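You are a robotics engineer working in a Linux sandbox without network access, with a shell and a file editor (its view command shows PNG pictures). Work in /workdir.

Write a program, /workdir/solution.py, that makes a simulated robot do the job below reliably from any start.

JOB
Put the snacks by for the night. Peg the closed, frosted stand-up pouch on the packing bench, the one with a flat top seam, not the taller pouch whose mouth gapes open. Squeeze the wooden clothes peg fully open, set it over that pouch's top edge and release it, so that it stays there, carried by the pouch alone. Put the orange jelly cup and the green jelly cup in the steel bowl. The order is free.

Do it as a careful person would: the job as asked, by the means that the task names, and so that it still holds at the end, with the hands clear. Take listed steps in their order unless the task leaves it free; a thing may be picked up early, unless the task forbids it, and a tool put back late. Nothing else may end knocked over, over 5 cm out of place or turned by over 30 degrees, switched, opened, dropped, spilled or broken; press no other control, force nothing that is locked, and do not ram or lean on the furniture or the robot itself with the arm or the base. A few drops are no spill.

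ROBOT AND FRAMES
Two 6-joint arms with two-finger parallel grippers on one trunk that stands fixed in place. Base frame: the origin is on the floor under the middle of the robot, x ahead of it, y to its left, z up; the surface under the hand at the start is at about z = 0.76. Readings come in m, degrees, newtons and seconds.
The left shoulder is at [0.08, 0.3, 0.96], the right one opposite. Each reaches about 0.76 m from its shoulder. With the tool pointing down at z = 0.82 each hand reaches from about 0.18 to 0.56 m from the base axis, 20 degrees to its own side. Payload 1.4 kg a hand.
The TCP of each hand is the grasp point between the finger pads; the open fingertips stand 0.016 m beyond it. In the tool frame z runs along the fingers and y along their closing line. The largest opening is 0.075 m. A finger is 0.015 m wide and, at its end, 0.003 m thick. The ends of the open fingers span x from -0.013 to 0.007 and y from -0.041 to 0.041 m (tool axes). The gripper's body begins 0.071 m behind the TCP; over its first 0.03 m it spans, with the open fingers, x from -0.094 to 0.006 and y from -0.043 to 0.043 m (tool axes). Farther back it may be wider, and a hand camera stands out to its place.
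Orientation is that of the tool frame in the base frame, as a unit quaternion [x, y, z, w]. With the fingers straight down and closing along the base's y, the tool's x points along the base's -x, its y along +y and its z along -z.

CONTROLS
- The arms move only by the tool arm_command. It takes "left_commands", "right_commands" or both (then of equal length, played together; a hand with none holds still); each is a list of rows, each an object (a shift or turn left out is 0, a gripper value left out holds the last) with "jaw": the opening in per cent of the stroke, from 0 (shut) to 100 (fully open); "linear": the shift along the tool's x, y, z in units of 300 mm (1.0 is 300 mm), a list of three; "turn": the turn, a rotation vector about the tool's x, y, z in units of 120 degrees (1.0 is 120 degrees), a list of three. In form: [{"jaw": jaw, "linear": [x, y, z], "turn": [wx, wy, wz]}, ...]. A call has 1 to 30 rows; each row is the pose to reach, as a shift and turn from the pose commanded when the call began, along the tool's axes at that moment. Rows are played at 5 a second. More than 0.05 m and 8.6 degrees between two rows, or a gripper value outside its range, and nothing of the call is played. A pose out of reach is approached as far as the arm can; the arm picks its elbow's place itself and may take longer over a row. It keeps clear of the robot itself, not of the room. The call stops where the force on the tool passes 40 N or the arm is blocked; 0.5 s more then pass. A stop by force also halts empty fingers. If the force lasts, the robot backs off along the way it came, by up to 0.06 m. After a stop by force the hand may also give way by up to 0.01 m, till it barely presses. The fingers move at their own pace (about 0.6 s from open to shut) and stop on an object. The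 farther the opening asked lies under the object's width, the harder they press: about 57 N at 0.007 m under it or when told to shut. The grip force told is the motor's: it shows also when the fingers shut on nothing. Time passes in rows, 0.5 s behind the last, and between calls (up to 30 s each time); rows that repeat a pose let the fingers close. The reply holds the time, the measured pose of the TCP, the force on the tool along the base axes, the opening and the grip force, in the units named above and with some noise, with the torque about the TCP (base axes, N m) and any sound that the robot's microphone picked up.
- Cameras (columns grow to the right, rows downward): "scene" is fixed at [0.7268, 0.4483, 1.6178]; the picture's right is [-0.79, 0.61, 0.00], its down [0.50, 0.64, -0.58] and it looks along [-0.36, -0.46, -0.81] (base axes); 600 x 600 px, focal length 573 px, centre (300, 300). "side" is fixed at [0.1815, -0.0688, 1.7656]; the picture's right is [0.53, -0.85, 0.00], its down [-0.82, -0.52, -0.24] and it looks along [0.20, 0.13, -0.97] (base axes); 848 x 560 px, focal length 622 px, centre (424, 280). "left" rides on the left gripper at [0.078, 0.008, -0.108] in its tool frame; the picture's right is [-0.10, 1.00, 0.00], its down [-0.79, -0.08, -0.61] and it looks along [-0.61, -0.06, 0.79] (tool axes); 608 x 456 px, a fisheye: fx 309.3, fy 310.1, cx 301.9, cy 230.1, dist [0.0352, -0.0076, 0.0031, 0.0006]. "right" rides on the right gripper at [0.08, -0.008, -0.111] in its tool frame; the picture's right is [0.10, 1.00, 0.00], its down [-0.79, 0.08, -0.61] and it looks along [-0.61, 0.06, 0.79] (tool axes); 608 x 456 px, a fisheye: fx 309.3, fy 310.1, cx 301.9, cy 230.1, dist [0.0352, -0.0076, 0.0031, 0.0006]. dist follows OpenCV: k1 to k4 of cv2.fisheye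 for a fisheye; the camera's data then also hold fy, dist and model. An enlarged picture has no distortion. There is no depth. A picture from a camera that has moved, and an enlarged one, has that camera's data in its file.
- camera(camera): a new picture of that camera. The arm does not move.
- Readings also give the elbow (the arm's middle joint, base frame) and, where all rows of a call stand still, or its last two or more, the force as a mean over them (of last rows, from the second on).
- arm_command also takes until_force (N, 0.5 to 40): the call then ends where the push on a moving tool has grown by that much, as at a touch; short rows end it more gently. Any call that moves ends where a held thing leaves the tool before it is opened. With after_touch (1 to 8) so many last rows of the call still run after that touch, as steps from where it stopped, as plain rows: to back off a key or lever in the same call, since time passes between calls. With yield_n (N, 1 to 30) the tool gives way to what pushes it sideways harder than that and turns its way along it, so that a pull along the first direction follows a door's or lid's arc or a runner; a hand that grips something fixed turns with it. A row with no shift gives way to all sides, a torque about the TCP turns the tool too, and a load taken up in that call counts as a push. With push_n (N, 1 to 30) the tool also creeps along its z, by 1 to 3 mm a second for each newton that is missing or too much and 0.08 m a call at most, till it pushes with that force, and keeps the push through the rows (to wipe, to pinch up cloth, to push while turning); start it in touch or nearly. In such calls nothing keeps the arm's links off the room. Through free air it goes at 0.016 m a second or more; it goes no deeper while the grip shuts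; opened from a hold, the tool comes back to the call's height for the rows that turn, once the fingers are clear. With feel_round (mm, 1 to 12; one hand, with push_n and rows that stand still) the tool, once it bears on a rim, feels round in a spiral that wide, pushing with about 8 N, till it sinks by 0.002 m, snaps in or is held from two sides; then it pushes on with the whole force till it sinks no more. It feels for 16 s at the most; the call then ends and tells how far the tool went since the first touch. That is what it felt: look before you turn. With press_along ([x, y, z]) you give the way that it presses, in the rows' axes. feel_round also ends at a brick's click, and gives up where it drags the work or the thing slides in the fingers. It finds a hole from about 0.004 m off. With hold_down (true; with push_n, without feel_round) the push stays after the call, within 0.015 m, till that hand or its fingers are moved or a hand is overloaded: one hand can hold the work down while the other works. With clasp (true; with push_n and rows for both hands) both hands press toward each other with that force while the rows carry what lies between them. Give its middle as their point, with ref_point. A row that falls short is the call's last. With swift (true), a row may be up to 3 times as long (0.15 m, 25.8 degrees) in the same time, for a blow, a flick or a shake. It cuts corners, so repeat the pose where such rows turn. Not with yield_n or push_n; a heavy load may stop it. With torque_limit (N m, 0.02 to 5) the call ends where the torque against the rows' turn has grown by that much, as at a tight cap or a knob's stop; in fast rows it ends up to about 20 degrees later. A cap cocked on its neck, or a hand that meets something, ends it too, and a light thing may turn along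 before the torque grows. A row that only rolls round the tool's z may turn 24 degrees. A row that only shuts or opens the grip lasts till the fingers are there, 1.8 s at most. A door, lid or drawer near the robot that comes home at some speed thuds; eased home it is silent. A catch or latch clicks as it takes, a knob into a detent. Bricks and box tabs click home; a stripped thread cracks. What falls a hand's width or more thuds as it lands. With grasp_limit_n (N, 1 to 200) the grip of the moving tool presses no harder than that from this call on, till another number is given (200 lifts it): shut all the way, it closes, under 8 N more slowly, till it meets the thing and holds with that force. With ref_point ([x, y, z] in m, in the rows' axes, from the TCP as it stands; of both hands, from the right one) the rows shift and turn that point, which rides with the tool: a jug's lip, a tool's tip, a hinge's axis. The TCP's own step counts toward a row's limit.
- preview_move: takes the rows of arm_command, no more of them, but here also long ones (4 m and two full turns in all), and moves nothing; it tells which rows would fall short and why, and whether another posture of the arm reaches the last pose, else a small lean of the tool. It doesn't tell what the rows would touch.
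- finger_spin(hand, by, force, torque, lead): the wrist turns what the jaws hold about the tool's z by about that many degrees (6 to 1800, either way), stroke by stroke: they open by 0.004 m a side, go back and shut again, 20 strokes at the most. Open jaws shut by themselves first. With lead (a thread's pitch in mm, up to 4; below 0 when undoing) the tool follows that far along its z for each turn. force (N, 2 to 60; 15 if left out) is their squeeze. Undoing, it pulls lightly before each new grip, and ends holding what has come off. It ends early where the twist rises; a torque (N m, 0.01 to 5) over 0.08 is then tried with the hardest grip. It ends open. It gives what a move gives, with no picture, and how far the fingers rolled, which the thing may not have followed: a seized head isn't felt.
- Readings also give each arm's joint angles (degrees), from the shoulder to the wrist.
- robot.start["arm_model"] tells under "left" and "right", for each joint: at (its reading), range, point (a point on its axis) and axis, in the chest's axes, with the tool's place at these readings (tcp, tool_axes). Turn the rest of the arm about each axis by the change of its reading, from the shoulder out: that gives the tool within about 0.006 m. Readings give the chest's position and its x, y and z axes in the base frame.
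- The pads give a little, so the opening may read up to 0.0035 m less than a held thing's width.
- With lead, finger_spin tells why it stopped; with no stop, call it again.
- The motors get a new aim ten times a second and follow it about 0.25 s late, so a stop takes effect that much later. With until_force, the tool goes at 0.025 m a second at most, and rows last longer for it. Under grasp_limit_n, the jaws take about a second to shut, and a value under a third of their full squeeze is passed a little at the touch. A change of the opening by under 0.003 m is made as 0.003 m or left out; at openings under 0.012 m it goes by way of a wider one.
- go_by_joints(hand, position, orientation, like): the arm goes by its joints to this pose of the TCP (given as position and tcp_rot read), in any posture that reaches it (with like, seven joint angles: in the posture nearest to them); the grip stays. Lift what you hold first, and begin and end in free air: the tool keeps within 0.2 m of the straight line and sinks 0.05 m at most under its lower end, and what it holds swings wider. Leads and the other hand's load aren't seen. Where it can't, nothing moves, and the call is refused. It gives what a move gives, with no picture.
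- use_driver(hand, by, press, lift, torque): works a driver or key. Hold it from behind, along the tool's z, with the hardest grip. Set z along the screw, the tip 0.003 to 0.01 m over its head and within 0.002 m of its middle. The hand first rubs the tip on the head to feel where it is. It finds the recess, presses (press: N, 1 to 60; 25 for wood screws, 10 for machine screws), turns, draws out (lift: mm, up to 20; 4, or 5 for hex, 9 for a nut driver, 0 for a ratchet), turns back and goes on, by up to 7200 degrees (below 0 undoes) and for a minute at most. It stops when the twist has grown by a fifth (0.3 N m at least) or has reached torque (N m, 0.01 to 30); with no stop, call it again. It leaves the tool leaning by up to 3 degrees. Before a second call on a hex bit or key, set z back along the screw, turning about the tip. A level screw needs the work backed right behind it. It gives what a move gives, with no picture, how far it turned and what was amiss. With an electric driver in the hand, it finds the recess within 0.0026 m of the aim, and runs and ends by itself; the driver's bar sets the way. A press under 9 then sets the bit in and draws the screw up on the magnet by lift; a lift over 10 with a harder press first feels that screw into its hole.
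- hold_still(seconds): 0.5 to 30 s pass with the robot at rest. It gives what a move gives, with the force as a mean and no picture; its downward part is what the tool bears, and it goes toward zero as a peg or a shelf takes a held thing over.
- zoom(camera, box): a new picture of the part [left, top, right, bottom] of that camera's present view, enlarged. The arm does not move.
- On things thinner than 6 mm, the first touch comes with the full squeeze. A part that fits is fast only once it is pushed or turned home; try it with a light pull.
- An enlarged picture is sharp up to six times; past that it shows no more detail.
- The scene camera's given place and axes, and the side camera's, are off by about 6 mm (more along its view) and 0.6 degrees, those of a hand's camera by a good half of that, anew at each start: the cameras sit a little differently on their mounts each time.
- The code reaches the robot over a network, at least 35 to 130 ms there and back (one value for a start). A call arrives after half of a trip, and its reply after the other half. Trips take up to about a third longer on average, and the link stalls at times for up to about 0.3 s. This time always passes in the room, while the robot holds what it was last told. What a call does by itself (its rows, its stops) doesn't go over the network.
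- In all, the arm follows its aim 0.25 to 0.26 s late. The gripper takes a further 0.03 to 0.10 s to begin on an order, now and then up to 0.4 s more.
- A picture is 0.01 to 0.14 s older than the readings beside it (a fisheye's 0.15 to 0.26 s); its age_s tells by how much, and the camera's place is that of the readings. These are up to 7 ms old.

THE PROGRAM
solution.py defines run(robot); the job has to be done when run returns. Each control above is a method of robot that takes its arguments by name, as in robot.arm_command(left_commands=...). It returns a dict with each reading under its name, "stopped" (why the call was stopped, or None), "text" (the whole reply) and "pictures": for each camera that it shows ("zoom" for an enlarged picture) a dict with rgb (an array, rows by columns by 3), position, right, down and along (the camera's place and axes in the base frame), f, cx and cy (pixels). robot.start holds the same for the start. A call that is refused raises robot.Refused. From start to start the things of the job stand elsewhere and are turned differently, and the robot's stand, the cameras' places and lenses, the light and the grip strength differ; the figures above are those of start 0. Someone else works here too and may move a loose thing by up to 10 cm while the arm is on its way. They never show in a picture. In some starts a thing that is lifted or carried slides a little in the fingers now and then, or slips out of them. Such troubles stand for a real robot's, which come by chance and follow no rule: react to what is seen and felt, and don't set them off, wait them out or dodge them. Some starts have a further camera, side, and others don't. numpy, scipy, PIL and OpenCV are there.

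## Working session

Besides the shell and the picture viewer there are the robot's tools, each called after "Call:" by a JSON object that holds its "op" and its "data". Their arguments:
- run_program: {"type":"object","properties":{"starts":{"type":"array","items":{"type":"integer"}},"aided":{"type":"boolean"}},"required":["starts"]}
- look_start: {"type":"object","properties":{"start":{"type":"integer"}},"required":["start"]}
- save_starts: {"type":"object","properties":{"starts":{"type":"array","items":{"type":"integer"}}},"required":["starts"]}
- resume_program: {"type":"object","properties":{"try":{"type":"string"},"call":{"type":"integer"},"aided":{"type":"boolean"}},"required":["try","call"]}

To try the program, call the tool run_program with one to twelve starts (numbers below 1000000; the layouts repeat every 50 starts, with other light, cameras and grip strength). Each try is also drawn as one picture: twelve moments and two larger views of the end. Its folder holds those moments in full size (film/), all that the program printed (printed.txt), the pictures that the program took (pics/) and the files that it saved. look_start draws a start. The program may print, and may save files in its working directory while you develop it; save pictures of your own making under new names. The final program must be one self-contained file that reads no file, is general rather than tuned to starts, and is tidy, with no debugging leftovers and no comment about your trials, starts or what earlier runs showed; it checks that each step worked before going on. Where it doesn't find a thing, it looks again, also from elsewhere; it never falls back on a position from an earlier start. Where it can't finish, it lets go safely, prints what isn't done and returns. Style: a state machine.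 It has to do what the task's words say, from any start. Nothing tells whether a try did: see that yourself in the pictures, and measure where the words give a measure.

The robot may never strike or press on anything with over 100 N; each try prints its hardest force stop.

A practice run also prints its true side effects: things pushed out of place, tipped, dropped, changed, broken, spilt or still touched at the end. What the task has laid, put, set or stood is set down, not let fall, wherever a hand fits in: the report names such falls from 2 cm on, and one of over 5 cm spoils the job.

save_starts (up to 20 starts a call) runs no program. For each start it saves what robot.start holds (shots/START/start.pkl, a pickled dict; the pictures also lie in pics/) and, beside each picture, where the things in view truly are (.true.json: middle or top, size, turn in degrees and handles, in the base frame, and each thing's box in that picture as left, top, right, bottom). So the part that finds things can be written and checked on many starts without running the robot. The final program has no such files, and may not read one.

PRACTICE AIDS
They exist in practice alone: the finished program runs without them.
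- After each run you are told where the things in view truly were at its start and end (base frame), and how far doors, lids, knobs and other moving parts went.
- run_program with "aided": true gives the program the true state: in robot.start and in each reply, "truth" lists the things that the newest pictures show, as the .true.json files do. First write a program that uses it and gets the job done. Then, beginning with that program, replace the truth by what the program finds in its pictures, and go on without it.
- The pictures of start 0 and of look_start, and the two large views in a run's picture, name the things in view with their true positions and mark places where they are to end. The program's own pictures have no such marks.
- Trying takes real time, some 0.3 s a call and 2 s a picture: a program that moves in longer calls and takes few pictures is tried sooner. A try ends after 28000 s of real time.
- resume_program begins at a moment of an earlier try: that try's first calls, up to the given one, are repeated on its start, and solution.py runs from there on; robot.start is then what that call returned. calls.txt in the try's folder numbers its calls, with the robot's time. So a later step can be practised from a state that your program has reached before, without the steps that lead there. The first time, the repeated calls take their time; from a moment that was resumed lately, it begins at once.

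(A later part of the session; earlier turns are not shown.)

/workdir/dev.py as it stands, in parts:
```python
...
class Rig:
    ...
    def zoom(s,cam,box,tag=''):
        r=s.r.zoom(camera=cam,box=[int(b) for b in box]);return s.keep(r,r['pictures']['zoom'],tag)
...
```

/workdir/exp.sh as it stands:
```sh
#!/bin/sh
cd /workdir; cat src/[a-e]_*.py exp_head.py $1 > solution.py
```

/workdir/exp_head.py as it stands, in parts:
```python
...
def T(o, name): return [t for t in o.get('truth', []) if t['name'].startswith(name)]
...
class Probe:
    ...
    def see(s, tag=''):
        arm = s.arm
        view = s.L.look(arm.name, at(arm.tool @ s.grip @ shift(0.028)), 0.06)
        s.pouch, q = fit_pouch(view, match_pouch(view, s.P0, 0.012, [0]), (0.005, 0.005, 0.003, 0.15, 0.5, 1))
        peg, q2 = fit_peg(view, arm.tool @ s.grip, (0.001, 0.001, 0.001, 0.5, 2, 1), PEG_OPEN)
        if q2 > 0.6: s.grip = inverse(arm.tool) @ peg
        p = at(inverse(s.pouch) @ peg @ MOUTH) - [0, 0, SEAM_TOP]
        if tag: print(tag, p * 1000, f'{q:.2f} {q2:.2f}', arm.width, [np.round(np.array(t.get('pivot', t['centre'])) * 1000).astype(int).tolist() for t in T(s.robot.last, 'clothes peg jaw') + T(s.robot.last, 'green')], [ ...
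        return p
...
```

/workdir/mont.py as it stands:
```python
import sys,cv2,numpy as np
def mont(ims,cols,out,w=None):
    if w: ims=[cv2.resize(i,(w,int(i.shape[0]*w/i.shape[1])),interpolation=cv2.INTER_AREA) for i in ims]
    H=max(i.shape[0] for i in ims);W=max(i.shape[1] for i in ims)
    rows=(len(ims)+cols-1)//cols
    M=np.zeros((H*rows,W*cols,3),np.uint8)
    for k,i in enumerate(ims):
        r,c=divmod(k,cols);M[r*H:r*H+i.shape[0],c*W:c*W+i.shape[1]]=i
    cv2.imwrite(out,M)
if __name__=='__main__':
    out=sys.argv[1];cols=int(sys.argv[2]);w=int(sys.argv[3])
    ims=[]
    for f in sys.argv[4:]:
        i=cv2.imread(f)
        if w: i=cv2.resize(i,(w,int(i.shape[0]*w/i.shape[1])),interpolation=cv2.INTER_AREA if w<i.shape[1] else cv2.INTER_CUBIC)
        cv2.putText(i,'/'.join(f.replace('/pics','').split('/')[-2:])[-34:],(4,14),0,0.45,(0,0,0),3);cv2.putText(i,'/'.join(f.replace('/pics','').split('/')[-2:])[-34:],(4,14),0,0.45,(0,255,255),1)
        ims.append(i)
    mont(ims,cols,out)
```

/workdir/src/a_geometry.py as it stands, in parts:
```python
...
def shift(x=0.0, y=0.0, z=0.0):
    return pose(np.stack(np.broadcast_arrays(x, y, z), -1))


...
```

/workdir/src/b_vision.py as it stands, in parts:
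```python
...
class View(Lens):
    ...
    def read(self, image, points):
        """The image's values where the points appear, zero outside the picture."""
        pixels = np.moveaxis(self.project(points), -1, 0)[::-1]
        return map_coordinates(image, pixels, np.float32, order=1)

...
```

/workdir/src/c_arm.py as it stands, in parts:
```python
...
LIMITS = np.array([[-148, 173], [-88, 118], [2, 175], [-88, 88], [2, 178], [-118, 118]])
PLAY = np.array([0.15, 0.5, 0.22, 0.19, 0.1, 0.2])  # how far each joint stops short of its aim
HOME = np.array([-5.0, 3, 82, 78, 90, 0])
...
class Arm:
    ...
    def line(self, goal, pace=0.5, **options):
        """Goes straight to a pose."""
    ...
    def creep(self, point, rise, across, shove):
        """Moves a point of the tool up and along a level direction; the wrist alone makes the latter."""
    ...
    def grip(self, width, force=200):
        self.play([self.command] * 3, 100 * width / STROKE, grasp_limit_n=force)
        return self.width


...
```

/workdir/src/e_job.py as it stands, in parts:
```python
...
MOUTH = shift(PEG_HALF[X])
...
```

```bash
cd /workdir && cat runs/023_start0/out.txt
```

```text
j5 2.9mm/deg 0.15:0.11 0.30:0.14 0.45:0.38 0.60:0.38 0.75:0.78 0.90:0.88 1.05:0.92 1.20:1.09 1.35:1.14 1.20:1.36 1.05:1.21 0.90:1.16 0.75:0.96 0.60:0.73 0.45:0.43 0.30:0.45 0.15:0.23 -0.00:0.28 -0.15:0.27 -0.30:0.04 -0.45:0.04 -0.60:-0.13 -0.45:-0.13 -0.30:0.01 -0.15:0.10 -0.00:0.10
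j4 4.2mm/deg 0.12:0.10 0.24:0.13 0.36:0.52 0.48:0.52 0.60:0.50 0.72:0.57 0.84:0.68 0.96:0.70 1.08:0.65 0.96:0.65 0.84:0.70 0.72:0.71 0.60:0.70 0.48:0.68 0.36:0.60 0.24:0.26 0.12:0.26 0.00:0.26 -0.12:0.24 -0.24:-0.08 -0.36:-0.08 -0.48:-0.08 -0.36:-0.11 -0.24:-0.10 -0.12:-0.09 0.00:-0.09
j6 0.8mm/deg 0.20:-0.13 0.40:-0.13 0.60:0.39 0.80:0.39 1.00:0.26 1.20:0.26 1.40:0.25 1.60:1.29 1.80:1.15 1.60:0.89 1.40:1.69 1.20:1.69 1.00:1.69 0.80:1.16 0.60:0.62 0.40:0.62 0.20:1.03 0.00:0.51 -0.20:0.24 -0.40:0.25 -0.60:0.25 -0.80:-0.01 -0.60:-0.01 -0.40:-0.01 -0.20:-0.01 -0.00:-0.01
j1 7.8mm/deg 0.10:0.06 0.20:0.10 0.30:0.13 0.40:0.18 0.50:0.22 0.60:0.48 0.70:0.53 0.80:0.54 0.90:0.73 0.80:0.72 0.70:0.66 0.60:0.54 0.50:0.54 0.40:0.47 0.30:0.39 0.20:0.35 0.10:0.33 0.00:0.20 -0.10:0.16 -0.20:0.13 -0.30:-0.02 -0.40:-0.19 -0.30:-0.19 -0.20:-0.15 -0.10:-0.05 -0.00:-0.06
j2 7.5mm/deg 0.20:-0.03 0.40:0.00 0.60:0.03 0.80:0.29 1.00:0.85 1.20:0.81 1.40:1.11 1.60:1.18 1.80:1.49 1.60:1.49 1.40:1.47 1.20:1.38 1.00:1.36 0.80:1.28 0.60:1.22 0.40:1.12 0.20:1.11 0.00:1.05 -0.20:0.55 -0.40:0.34 -0.60:0.23 -0.80:-0.13 -0.60:-0.01 -0.40:-0.01 -0.20:0.01 -0.00:0.02
j3 6.7mm/deg 0.12:0.04 0.24:0.19 0.36:0.20 0.48:0.22 0.60:0.48 0.72:0.72 0.84:0.72 0.96:0.74 1.08:0.91 0.96:0.89 0.84:0.89 0.72:0.81 0.60:0.47 0.48:0.47 0.36:0.47 0.24:0.34 0.12:0.34 0.00:0.33 -0.12:0.15 -0.24:0.15 -0.36:-0.37 -0.48:-0.36 -0.36:-0.36 -0.24:-0.26 -0.12:-0.15 0.00:-0.14
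```

```bash
cd /workdir && sed -i 's/PLAY = np.array(\[0.15, 0.5, 0.22, 0.19, 0.1, 0.2\])/PLAY = np.array([0.17, 0.52, 0.24, 0.24, 0.2, 0.3])/' src/c_arm.py && sed -i 's/        if q2 > 0.6: s.grip = inverse(arm.tool) @ peg/        s.peg = peg/' exp_head.py && cat > e7.py <<'EOF'
X0, Y0 = -0.01, 0.0015
def run(robot):
    P = Probe(robot, '019_start0'); arm = P.arm
    def step(dz, dy):
        arm.creep(P.grip @ MOUTH, dz, P.pouch[:3, Y], dy)
        return P.see(f'dz {dz*1000:.1f} dy {dy*1000:.1f} F{P.L.readings["left_contact_force"][2]}')
    arm.line(shift(z=0.012) @ arm.tool)
    p = P.see('start')
    for dz in (-0.008, -0.004, -0.003, -0.003, -0.003, -0.003, -0.003, -0.003, -0.003, -0.003, -0.003, -0.003):
        p = step(dz, Y0 - p[1] if abs(Y0 - p[1]) > 0.0005 and p[2] > 0.001 else 0)
EOF
./exp.sh e7.py
```

```text
(no output)
```

Call:
{"op": "resume_program", "data": {"try": "019_start0", "call": 59, "aided": true}}

```text
start 0: the program ran to its end; ended at 110 s after 30 calls; force stops 0; side effects: peg is still touched; peg jaw is still touched; picture: runs/024_start0/film.png
truly, at the start (base frame, m): clothes peg jaw middle [0.34, 0.041, 0.769], turned to -0.0 degrees (shut 0.0, open 12.0); clothes peg middle [0.34, 0.036, 0.763], turned 86.0 degrees; green wafer roll pouch middle [0.479, 0.111, 0.84], turned -2.0 degrees; jelly cup middle [0.464, 0.33, 0.771], turned -63.0 degrees; steel mixing bowl middle [0.628, -0.046, 0.805], turned 6.0 degrees; jelly cup middle [0.389, -0.115, 0.771], turned -42.0 degrees; sealer timer dial middle [0.561, -0.365, 0.791], turned to 0.0 degrees (shut 0.0, open 240.0); memo pad middle [0.579, 0.33, 0.764], turned -110.0 degrees; clear wrapper middle [0.621, 0.361, 0.76], its own corners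 [[0.588, 0.399, 0.76], [0.58, 0.33, 0.76], [0.655, 0.322, 0.76], [0.662, 0.391, 0.76]], 100% lying open; sealer arm middle [0.713, -0.37, 0.902], turned to -0.0 degrees (shut 0.0, open 20.0); heat sealer middle [0.73, -0.37, 0.809], turned -90.0 degrees; tea carton flap middle [0.727, 0.212, 0.768], turned to 52.0 degrees (shut 0.0, open 88.0); foil tea packet middle [0.795, 0.217, 0.77], turned 94.0 degrees; tea carton middle [0.793, 0.217, 0.772], turned 94.0 degrees
truly, at the end (base frame, m): clothes peg jaw middle [0.473, 0.114, 0.939], turned to 12.0 degrees (shut 0.0, open 12.0); clothes peg middle [0.473, 0.107, 0.944], turned -141.0 degrees; green wafer roll pouch middle [0.48, 0.11, 0.84], turned -3.0 degrees; jelly cup middle [0.464, 0.33, 0.771], turned -63.0 degrees; steel mixing bowl middle [0.628, -0.046, 0.805], turned 6.0 degrees; jelly cup middle [0.389, -0.115, 0.771], turned -42.0 degrees; memo pad middle [0.579, 0.33, 0.764], turned -110.0 degrees; sealer timer dial middle [0.561, -0.365, 0.791], turned to 0.0 degrees (shut 0.0, open 240.0); tea carton flap middle [0.727, 0.212, 0.768], turned to 52.0 degrees (shut 0.0, open 88.0); clear wrapper middle [0.621, 0.361, 0.76], its own corners [[0.588, 0.399, 0.76], [0.58, 0.33, 0.76], [0.655, 0.322, 0.76], [0.662, 0.391, 0.76]], 100% lying open; sealer arm middle [0.713, -0.37, 0.902], turned to -0.0 degrees (shut 0.0, open 20.0); foil tea packet middle [0.795, 0.217, 0.77], turned 94.0 degrees; tea carton middle [0.793, 0.217, 0.772], turned 94.0 degrees
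truly, parts that move: clothes peg jaw turns from 0 (shut) to 12 (open) degrees: -0 at the start, -0 to 12 on the way, 12 at the end; sealer timer dial turns from 0 (shut) to 240 (open) degrees: 0 at the start, 0 to 0 on the way, 0 at the end; sealer arm turns from 0 (shut) to 20 (open) degrees: -0 at the start, -0 to -0 on the way, -0 at the end; tea carton flap turns from 0 (shut) to 88 (open) degrees: 52 at the start, 52 to 52 on the way, 52 at the end
start [-11.4   0.9  17.9] 0.75 0.71 0.0085 [[469, 112, 975], [479, 111, 840]] [0]
dz -8.0 dy 0.6 F0.5 [-11.7   1.   16. ] 0.81 0.70 0.0085 [[469, 112, 972], [479, 111, 840]] [0]
dz -4.0 dy 0.5 F3.2 [-10.1   2.   10.7] 0.81 0.69 0.0085 [[470, 113, 967], [479, 111, 840]] [0]
dz -3.0 dy -0.5 F0.9 [-9.8  1.7  8.7] 0.81 0.70 0.0085 [[470, 113, 966], [479, 111, 840]] [0]
dz -3.0 dy 0.0 F1.5 [-10.1   1.7   6. ] 0.88 0.68 0.0085 [[470, 113, 963], [479, 111, 840]] [0]
dz -3.0 dy 0.0 F0.6 [-10.7   1.9   2. ] 0.94 0.67 0.0085 [[469, 113, 959], [479, 111, 840]] [0]
dz -3.0 dy 0.0 F1.1 [-9.4  1.5  0.4] 0.94 0.69 0.0085 [[470, 113, 957], [479, 111, 840]] [0]
dz -3.0 dy 0.0 F1.4 [-9.6  0.4 -4.8] 0.94 0.70 0.0085 [[470, 112, 952], [479, 111, 840]] [0]
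dz -3.0 dy 0.0 F0.9 [-10.3   0.6  -7.3] 1.00 0.70 0.0085 [[470, 112, 950], [479, 111, 840]] [0]
dz -3.0 dy 0.0 F2.0 [-9.7  0.6 -9.9] 1.00 0.67 0.0085 [[470, 112, 947], [479, 111, 840]] [0]
dz -3.0 dy 0.0 F2.0 [ -8.8   0.7 -11.5] 1.00 0.66 0.0085 [[470, 112, 946], [479, 111, 840]] [0]
dz -3.0 dy 0.0 F2.7 [ -8.6   0.6 -13. ] 1.00 0.67 0.0083 [[472, 111, 944], [479, 110, 840]] [1]
dz -3.0 dy 0.0 F3.6 [ -8.5   0.4 -13.7] 1.00 0.68 0.0083 [[473, 110, 943], [480, 110, 840]] [1]
```

```bash
cd /workdir && tail -8 runs/024_start0/calls.txt; cat > e9.py <<'EOF'
def run(robot):
    P = Probe(robot, '019_start0'); arm = P.arm
    P.see('seated')
    arm.grip(0.03); P.see('open'); robot.hold_still(seconds=1); P.see('wait')
    arm.line(arm.tool @ shift(z=-0.03)); P.see('back')
    robot.hold_still(seconds=3); P.see('end')
    robot.zoom(camera='scene', box=[300,280,460,440])
EOF
./exp.sh e9.py
```

```text
82 104.5 s arm_command
83 104.6 s zoom
84 106.3 s arm_command
85 106.4 s zoom
86 108.0 s arm_command
87 108.1 s zoom
88 109.7 s arm_command
89 109.8 s zoom
```

Call:
{"op": "resume_program", "data": {"try": "024_start0", "call": 84, "aided": true}}

```text
start 0: the program ran to its end; ended at 119 s after 14 calls; force stops 0; side effects: none; picture: runs/025_start0/film.png
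truly, at the start (base frame, m): clothes peg jaw middle [0.34, 0.041, 0.769], turned to -0.0 degrees (shut 0.0, open 12.0); clothes peg middle [0.34, 0.036, 0.763], turned 86.0 degrees; green wafer roll pouch middle [0.479, 0.111, 0.84], turned -2.0 degrees; jelly cup middle [0.464, 0.33, 0.771], turned -63.0 degrees; steel mixing bowl middle [0.628, -0.046, 0.805], turned 6.0 degrees; jelly cup middle [0.389, -0.115, 0.771], turned -42.0 degrees; sealer timer dial middle [0.561, -0.365, 0.791], turned to 0.0 degrees (shut 0.0, open 240.0); memo pad middle [0.579, 0.33, 0.764], turned -110.0 degrees; clear wrapper middle [0.621, 0.361, 0.76], its own corners [[0.588, 0.399, 0.76], [0.58, 0.33, 0.76], [0.655, 0.322, 0.76], [0.662, 0.391, 0.76]], 100% lying open; sealer arm middle [0.713, -0.37, 0.902], turned to -0.0 degrees (shut 0.0, open 20.0); heat sealer middle [0.73, -0.37, 0.809], turned -90.0 degrees; tea carton flap middle [0.727, 0.212, 0.768], turned to 52.0 degrees (shut 0.0, open 88.0); foil tea packet middle [0.795, 0.217, 0.77], turned 94.0 degrees; tea carton middle [0.793, 0.217, 0.772], turned 94.0 degrees
truly, at the end (base frame, m): clothes peg jaw middle [0.5, -0.024, 0.763], turned to -0.0 degrees (shut 0.0, open 12.0); clothes peg middle [0.503, -0.027, 0.769], turned 131.0 degrees; green wafer roll pouch middle [0.479, 0.111, 0.839]; jelly cup middle [0.464, 0.33, 0.771], turned -63.0 degrees; steel mixing bowl middle [0.628, -0.046, 0.805], turned 6.0 degrees; jelly cup middle [0.389, -0.115, 0.771], turned -42.0 degrees; memo pad middle [0.579, 0.33, 0.764], turned -110.0 degrees; sealer timer dial middle [0.561, -0.365, 0.791], turned to 0.0 degrees (shut 0.0, open 240.0); tea carton flap middle [0.727, 0.212, 0.768], turned to 52.0 degrees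 (shut 0.0, open 88.0); clear wrapper middle [0.621, 0.361, 0.76], its own corners [[0.588, 0.399, 0.76], [0.58, 0.33, 0.76], [0.655, 0.322, 0.76], [0.662, 0.391, 0.76]], 100% lying open; sealer arm middle [0.713, -0.37, 0.902], turned to -0.0 degrees (shut 0.0, open 20.0); foil tea packet middle [0.795, 0.217, 0.77], turned 94.0 degrees; tea carton middle [0.793, 0.217, 0.772], turned 94.0 degrees
truly, parts that move: clothes peg jaw turns from 0 (shut) to 12 (open) degrees: -0 at the start, -0 to 12 on the way, -0 at the end; sealer timer dial turns from 0 (shut) to 240 (open) degrees: 0 at the start, 0 to 0 on the way, 0 at the end; sealer arm turns from 0 (shut) to 20 (open) degrees: -0 at the start, -0 to -0 on the way, -0 at the end; tea carton flap turns from 0 (shut) to 88 (open) degrees: 52 at the start, 52 to 52 on the way, 52 at the end
seated [ -9.1   0.7 -11.3] 1.00 0.68 0.0085 [[470, 112, 946], [479, 111, 840]] [0]
SOUND
open [ -8.6   0.5 -12.6] 0.88 0.28 0.0305 [[487, 119, 923], [479, 113, 839]] [None]
wait [-6.7 -1.7 -9. ] 0.94 0.36 0.0305 [[503, -27, 766], [479, 111, 839]] [None]
back [-24.9   2.2   6.5] 1.00 0.35 0.0305 [[503, -27, 766], [479, 111, 839]] [None]
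end [-25.1   2.    3.6] 1.00 0.35 0.0305 [[503, -27, 766], [479, 111, 839]] [None]
```

```bash
cd /workdir && R=$(ls -d runs/* | tail -1); F=($(ls $R/pics/*zoom.png | tail -6)); python3 mont.py v/a.png 3 600 ${F[@]}
```

```text
(no output)
```

View /workdir/v/a.png

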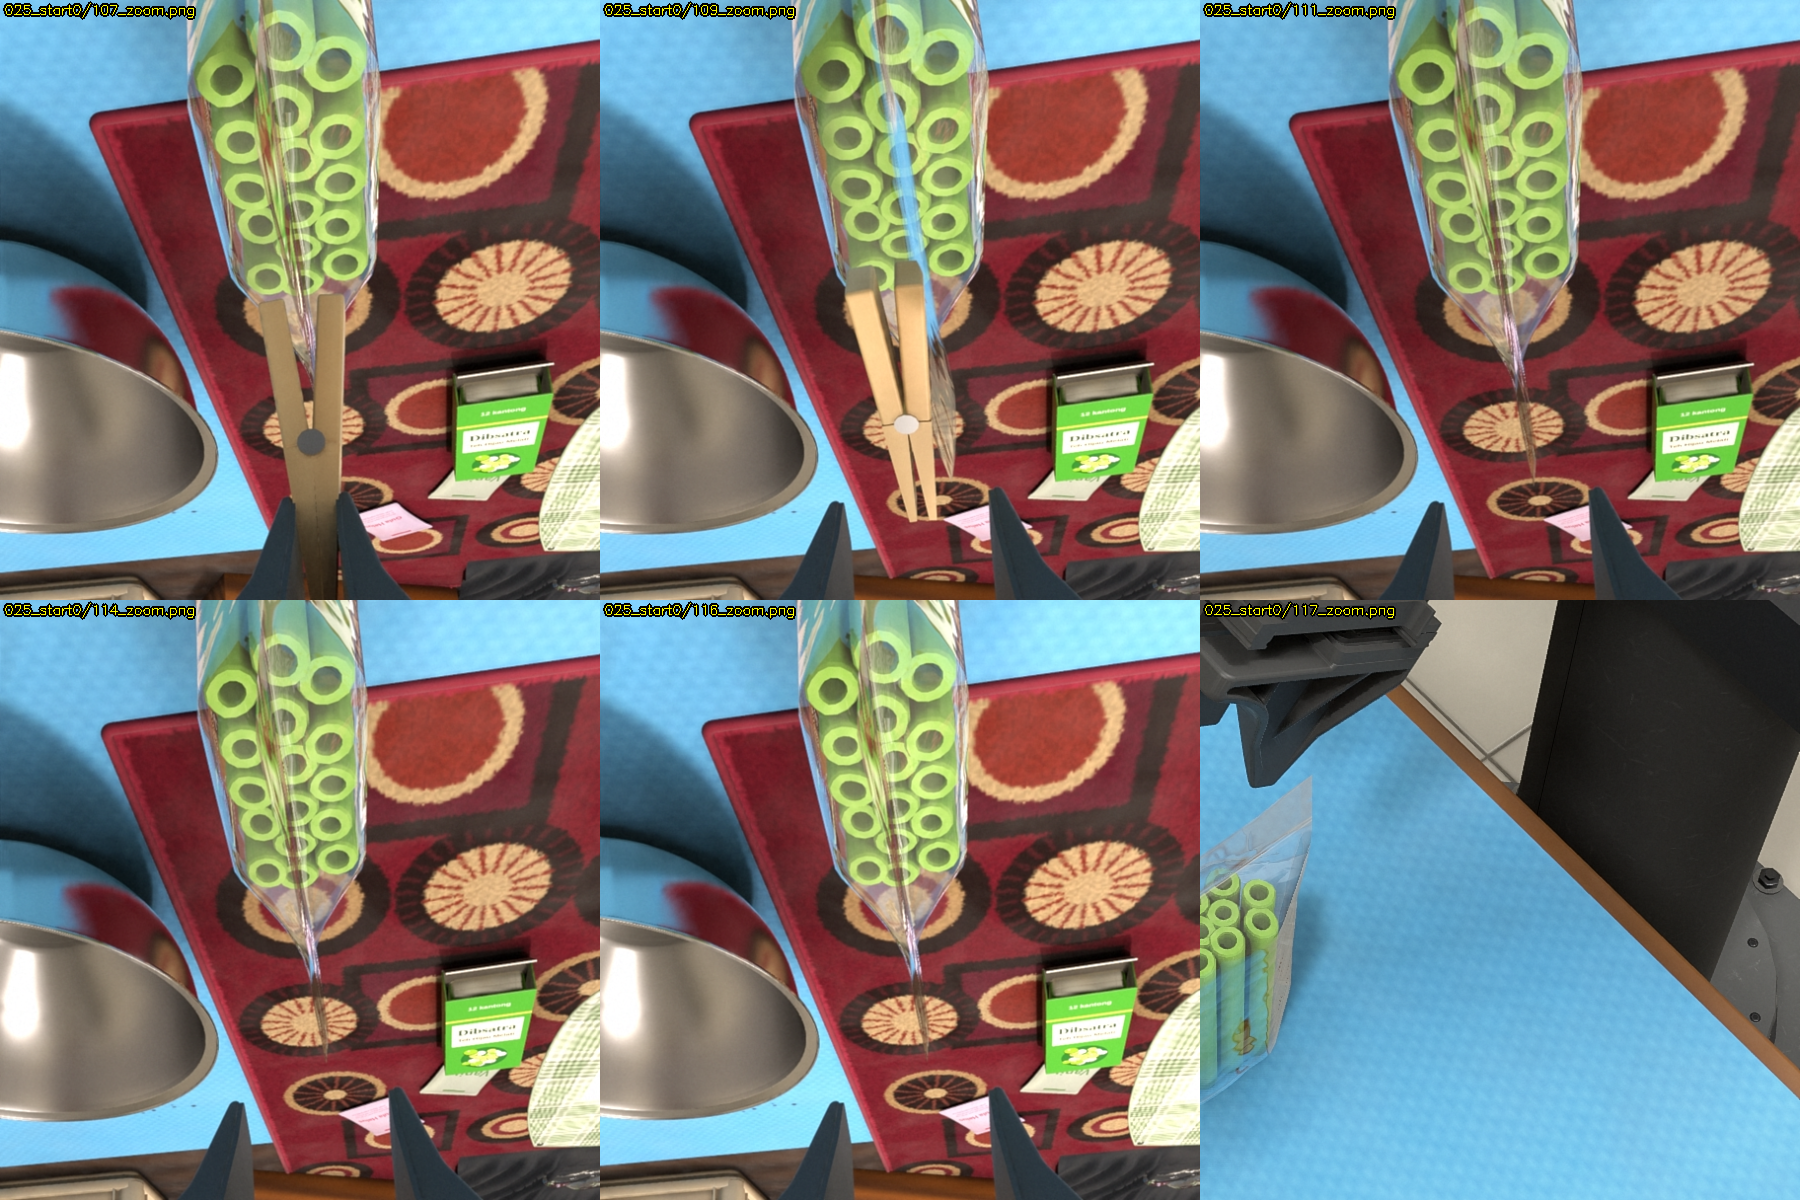

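```bash
cd /workdir && python3 - <<'EOF'
s=open('exp_head.py').read()
s=s.replace("[t.get('tilt') for t in T(s.robot.last, 'green')])","[t.get('tilt') for t in T(s.robot.last, 'green') + T(s.robot.last, 'clothes peg')[-1:]], [t.get('now') for t in T(s.robot.last, 'clothes peg jaw')], s.L.readings[arm.name + '_grasp_force'])")
open('exp_head.py','w').write(s)
EOF
cat > e9.py <<'EOF'
def run(robot):
    P = Probe(robot, '019_start0'); arm = P.arm
    P.see('seated')
    for F in (20, 14, 10, 7, 5, 3, 2, 1):
        arm.grip(0, F); P.see(f'F {F}')
    for w in (0.0125, 0.016, 0.02, 0.03):
        arm.grip(w); P.see(f'open {w}')
    robot.hold_still(seconds=3); P.see('end')
EOF
./exp.sh e9.py
```

```text
(no output)
```

Call:
{"op": "resume_program", "data": {"try": "024_start0", "call": 84, "aided": true}}

```text
start 0: the program ran to its end; ended at 136 s after 31 calls; force stops 0; side effects: none; picture: runs/026_start0/film.png
truly, at the start (base frame, m): clothes peg jaw middle [0.34, 0.041, 0.769], turned to -0.0 degrees (shut 0.0, open 12.0); clothes peg middle [0.34, 0.036, 0.763], turned 86.0 degrees; green wafer roll pouch middle [0.479, 0.111, 0.84], turned -2.0 degrees; jelly cup middle [0.464, 0.33, 0.771], turned -63.0 degrees; steel mixing bowl middle [0.628, -0.046, 0.805], turned 6.0 degrees; jelly cup middle [0.389, -0.115, 0.771], turned -42.0 degrees; sealer timer dial middle [0.561, -0.365, 0.791], turned to 0.0 degrees (shut 0.0, open 240.0); memo pad middle [0.579, 0.33, 0.764], turned -110.0 degrees; clear wrapper middle [0.621, 0.361, 0.76], its own corners [[0.588, 0.399, 0.76], [0.58, 0.33, 0.76], [0.655, 0.322, 0.76], [0.662, 0.391, 0.76]], 100% lying open; sealer arm middle [0.713, -0.37, 0.902], turned to -0.0 degrees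 (shut 0.0, open 20.0); heat sealer middle [0.73, -0.37, 0.809], turned -90.0 degrees; tea carton flap middle [0.727, 0.212, 0.768], turned to 52.0 degrees (shut 0.0, open 88.0); foil tea packet middle [0.795, 0.217, 0.77], turned 94.0 degrees; tea carton middle [0.793, 0.217, 0.772], turned 94.0 degrees
truly, at the end (base frame, m): clothes peg jaw middle [0.469, 0.218, 0.765], turned to -0.0 degrees (shut 0.0, open 12.0); clothes peg middle [0.467, 0.226, 0.765], turned -123.0 degrees; green wafer roll pouch middle [0.479, 0.113, 0.838]; jelly cup middle [0.464, 0.33, 0.771], turned -63.0 degrees; steel mixing bowl middle [0.628, -0.046, 0.805], turned 6.0 degrees; jelly cup middle [0.389, -0.115, 0.771], turned -42.0 degrees; memo pad middle [0.579, 0.33, 0.764], turned -110.0 degrees; sealer timer dial middle [0.561, -0.365, 0.791], turned to 0.0 degrees (shut 0.0, open 240.0); tea carton flap middle [0.727, 0.212, 0.768], turned to 52.0 degrees (shut 0.0, open 88.0); clear wrapper middle [0.621, 0.361, 0.76], its own corners [[0.588, 0.399, 0.76], [0.58, 0.33, 0.76], [0.655, 0.322, 0.76], [0.662, 0.391, 0.76]], 100% lying open; sealer arm middle [0.713, -0.37, 0.902], turned to -0.0 degrees (shut 0.0, open 20.0); foil tea packet middle [0.795, 0.217, 0.77], turned 94.0 degrees; tea carton middle [0.793, 0.217, 0.772], turned 94.0 degrees
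truly, parts that move: clothes peg jaw turns from 0 (shut) to 12 (open) degrees: -0 at the start, -0 to 12 on the way, -0 at the end; sealer timer dial turns from 0 (shut) to 240 (open) degrees: 0 at the start, 0 to 0 on the way, 0 at the end; sealer arm turns from 0 (shut) to 20 (open) degrees: -0 at the start, -0 to -0 on the way, -0 at the end; tea carton flap turns from 0 (shut) to 88 (open) degrees: 52 at the start, 52 to 52 on the way, 52 at the end
seated [ -9.    0.7 -11.2] 1.00 0.66 0.0085 [[470, 112, 946], [479, 111, 840]] [0, 96] [12.0] 26.8
F 20 [ -9.2   0.8 -11.1] 0.94 0.67 0.0085 [[470, 112, 946], [479, 111, 840]] [0, 96] [12.0] 23.0
F 14 [ -9.2   0.8 -11.5] 1.00 0.61 0.0088 [[471, 111, 945], [479, 110, 840]] [0, 95] [11.0] 13.4
F 10 [ -9.1   0.9 -11.8] 1.00 0.61 0.0088 [[471, 111, 945], [479, 110, 840]] [0, 95] [11.0] 13.3
F 7 [ -9.    0.8 -11.7] 1.00 0.61 0.009 [[471, 111, 945], [479, 110, 840]] [0, 95] [10.8] 7.7
F 5 [ -9.3   0.9 -11.4] 1.00 0.60 0.009 [[471, 111, 945], [479, 110, 840]] [0, 95] [10.8] 6.8
F 3 [ -9.1   0.9 -11.7] 1.00 0.61 0.009 [[471, 111, 945], [479, 110, 840]] [0, 95] [10.8] 7.4
F 2 [ -9.3   0.9 -11.6] 1.00 0.60 0.009 [[471, 111, 945], [479, 110, 840]] [0, 95] [10.8] 6.2
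SOUND
F 1 [ -5.7   2.1 -11.1] 0.94 0.44 0.0115 [[471, 111, 945], [478, 111, 839]] [None, 91] [1.5] 4.9
SOUND
open 0.0125 [-7.5 -7.4 -9.2] 0.94 0.35 0.013 [[490, 152, 898], [480, 113, 836]] [None, 164] [6.6] 0.0
SOUND
open 0.016 [ -3.4  -3.1 -11.2] 1.00 0.30 0.016 [[469, 224, 765], [479, 113, 838]] [None, 90] [-0.0] 0.1
open 0.02 [ -4.2  -0.6 -10.7] 1.00 0.31 0.02 [[469, 224, 765], [479, 113, 838]] [None, 90] [-0.0] 0.3
open 0.03 [ -3.8  -3.5 -10.7] 1.00 0.32 0.03 [[469, 224, 765], [479, 113, 838]] [None, 90] [-0.0] 0.1
end [ -4.6  -3.9 -11.2] 1.00 0.32 0.03 [[469, 224, 765], [479, 113, 838]] [None, 90] [-0.0] 0.1
```

```bash
cd /workdir && cat > e9.py <<'EOF'
def run(robot):
    P = Probe(robot, '019_start0'); arm = P.arm
    arm.lead = PLAY * [0, -1, 1, -1, 0, 0]
    P.see('soft')
    arm.grip(0, 28); p = P.see('squeezed')
    for i in range(7):
        arm.creep(P.grip @ MOUTH, -0.003, P.pouch[:3, Y], 0); p = P.see(f'F{P.L.readings["left_contact_force"][2]}')
EOF
./exp.sh e9.py
```

```text
(no output)
```

Call:
{"op": "resume_program", "data": {"try": "026_start0", "call": 104, "aided": true}}

```text
start 0: the program ran to its end; ended at 138 s after 21 calls; force stops 0; side effects: none; picture: runs/027_start0/film.png
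truly, at the start (base frame, m): clothes peg jaw middle [0.34, 0.041, 0.769], turned to -0.0 degrees (shut 0.0, open 12.0); clothes peg middle [0.34, 0.036, 0.763], turned 86.0 degrees; green wafer roll pouch middle [0.479, 0.111, 0.84], turned -2.0 degrees; jelly cup middle [0.464, 0.33, 0.771], turned -63.0 degrees; steel mixing bowl middle [0.628, -0.046, 0.805], turned 6.0 degrees; jelly cup middle [0.389, -0.115, 0.771], turned -42.0 degrees; sealer timer dial middle [0.561, -0.365, 0.791], turned to 0.0 degrees (shut 0.0, open 240.0); memo pad middle [0.579, 0.33, 0.764], turned -110.0 degrees; clear wrapper middle [0.621, 0.361, 0.76], its own corners [[0.588, 0.399, 0.76], [0.58, 0.33, 0.76], [0.655, 0.322, 0.76], [0.662, 0.391, 0.76]], 100% lying open; sealer arm middle [0.713, -0.37, 0.902], turned to -0.0 degrees (shut 0.0, open 20.0); heat sealer middle [0.73, -0.37, 0.809], turned -90.0 degrees; tea carton flap middle [0.727, 0.212, 0.768], turned to 52.0 degrees (shut 0.0, open 88.0); foil tea packet middle [0.795, 0.217, 0.77], turned 94.0 degrees; tea carton middle [0.793, 0.217, 0.772], turned 94.0 degrees
truly, at the end (base frame, m): clothes peg jaw middle [0.48, 0.169, 0.765], turned to -0.0 degrees (shut 0.0, open 12.0); clothes peg middle [0.484, 0.175, 0.765], turned -73.0 degrees; green wafer roll pouch middle [0.479, 0.114, 0.838]; jelly cup middle [0.464, 0.33, 0.771], turned -63.0 degrees; steel mixing bowl middle [0.628, -0.046, 0.805], turned 6.0 degrees; jelly cup middle [0.389, -0.115, 0.771], turned -42.0 degrees; memo pad middle [0.579, 0.33, 0.764], turned -110.0 degrees; tea carton flap middle [0.727, 0.212, 0.768], turned to 52.0 degrees (shut 0.0, open 88.0); sealer timer dial middle [0.561, -0.365, 0.791], turned to 0.0 degrees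 (shut 0.0, open 240.0); clear wrapper middle [0.621, 0.361, 0.76], its own corners [[0.588, 0.399, 0.76], [0.58, 0.33, 0.76], [0.655, 0.322, 0.76], [0.662, 0.391, 0.76]], 100% lying open; sealer arm middle [0.713, -0.37, 0.902], turned to -0.0 degrees (shut 0.0, open 20.0); foil tea packet middle [0.795, 0.217, 0.77], turned 94.0 degrees; tea carton middle [0.793, 0.217, 0.772], turned 94.0 degrees
truly, parts that move: clothes peg jaw turns from 0 (shut) to 12 (open) degrees: -0 at the start, -0 to 12 on the way, -0 at the end; sealer timer dial turns from 0 (shut) to 240 (open) degrees: 0 at the start, 0 to 0 on the way, 0 at the end; sealer arm turns from 0 (shut) to 20 (open) degrees: -0 at the start, -0 to -0 on the way, -0 at the end; tea carton flap turns from 0 (shut) to 88 (open) degrees: 52 at the start, 52 to 52 on the way, 52 at the end
soft [ -5.1   2.5 -12.4] 0.94 0.44 0.0115 [[483, 111, 928], [479, 111, 839]] [None, 91] [2.5] 4.9
STOP stopped in row 1 (left hand): the held thing left the tool; the commanded pose is now the measured one
SOUND
squeezed [ -5.1  -5.7 -11.6] 0.88 0.36 0.0 [[488, 153, 905], [479, 115, 837]] [None, 160] [11.6] 17.1
SOUND
F3.5 [ -3.   -2.  -11.6] 1.00 0.31 0.0 [[481, 174, 765], [479, 114, 838]] [None, 90] [-0.0] 18.2
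F1.9 [ -3.3  -8.2 -14.3] 1.00 0.34 0.0 [[481, 174, 765], [479, 114, 838]] [None, 90] [-0.0] 17.5
F2.1 [ -3.9  -4.8 -19.2] 1.00 0.33 0.0 [[481, 174, 765], [479, 114, 838]] [None, 90] [-0.0] 17.0
F2.1 [ -2.9  -5.  -20.7] 1.00 0.33 0.0 [[481, 174, 765], [479, 114, 838]] [None, 90] [-0.0] 17.4
F1.7 [ -2.   -5.1 -22.7] 1.00 0.32 0.0 [[481, 174, 765], [479, 114, 838]] [None, 90] [-0.0] 17.3
F1.1 [ -2.2  -5.1 -25.6] 1.00 0.32 0.0 [[481, 174, 765], [479, 114, 838]] [None, 90] [-0.0] 17.7
F1.6 [ -1.   -5.  -27.6] 1.00 0.36 0.0 [[481, 174, 765], [479, 114, 838]] [None, 90] [-0.0] 17.4
```

```bash
cd /workdir && R=$(ls -d runs/* | tail -1); F=($(ls $R/pics/*zoom.png | tail -9)); python3 mont.py v/a.png 3 600 ${F[0]} ${F[1]} ${F[3]} ${F[5]} ${F[7]} ${F[8]}; tail -9 $R/calls.txt
```

```text
117 130.9 s zoom
118 132.6 s arm_command
119 132.7 s zoom
120 134.3 s arm_command
121 134.4 s zoom
122 136.3 s arm_command
123 136.4 s zoom
124 137.9 s arm_command
125 137.9 s zoom
```

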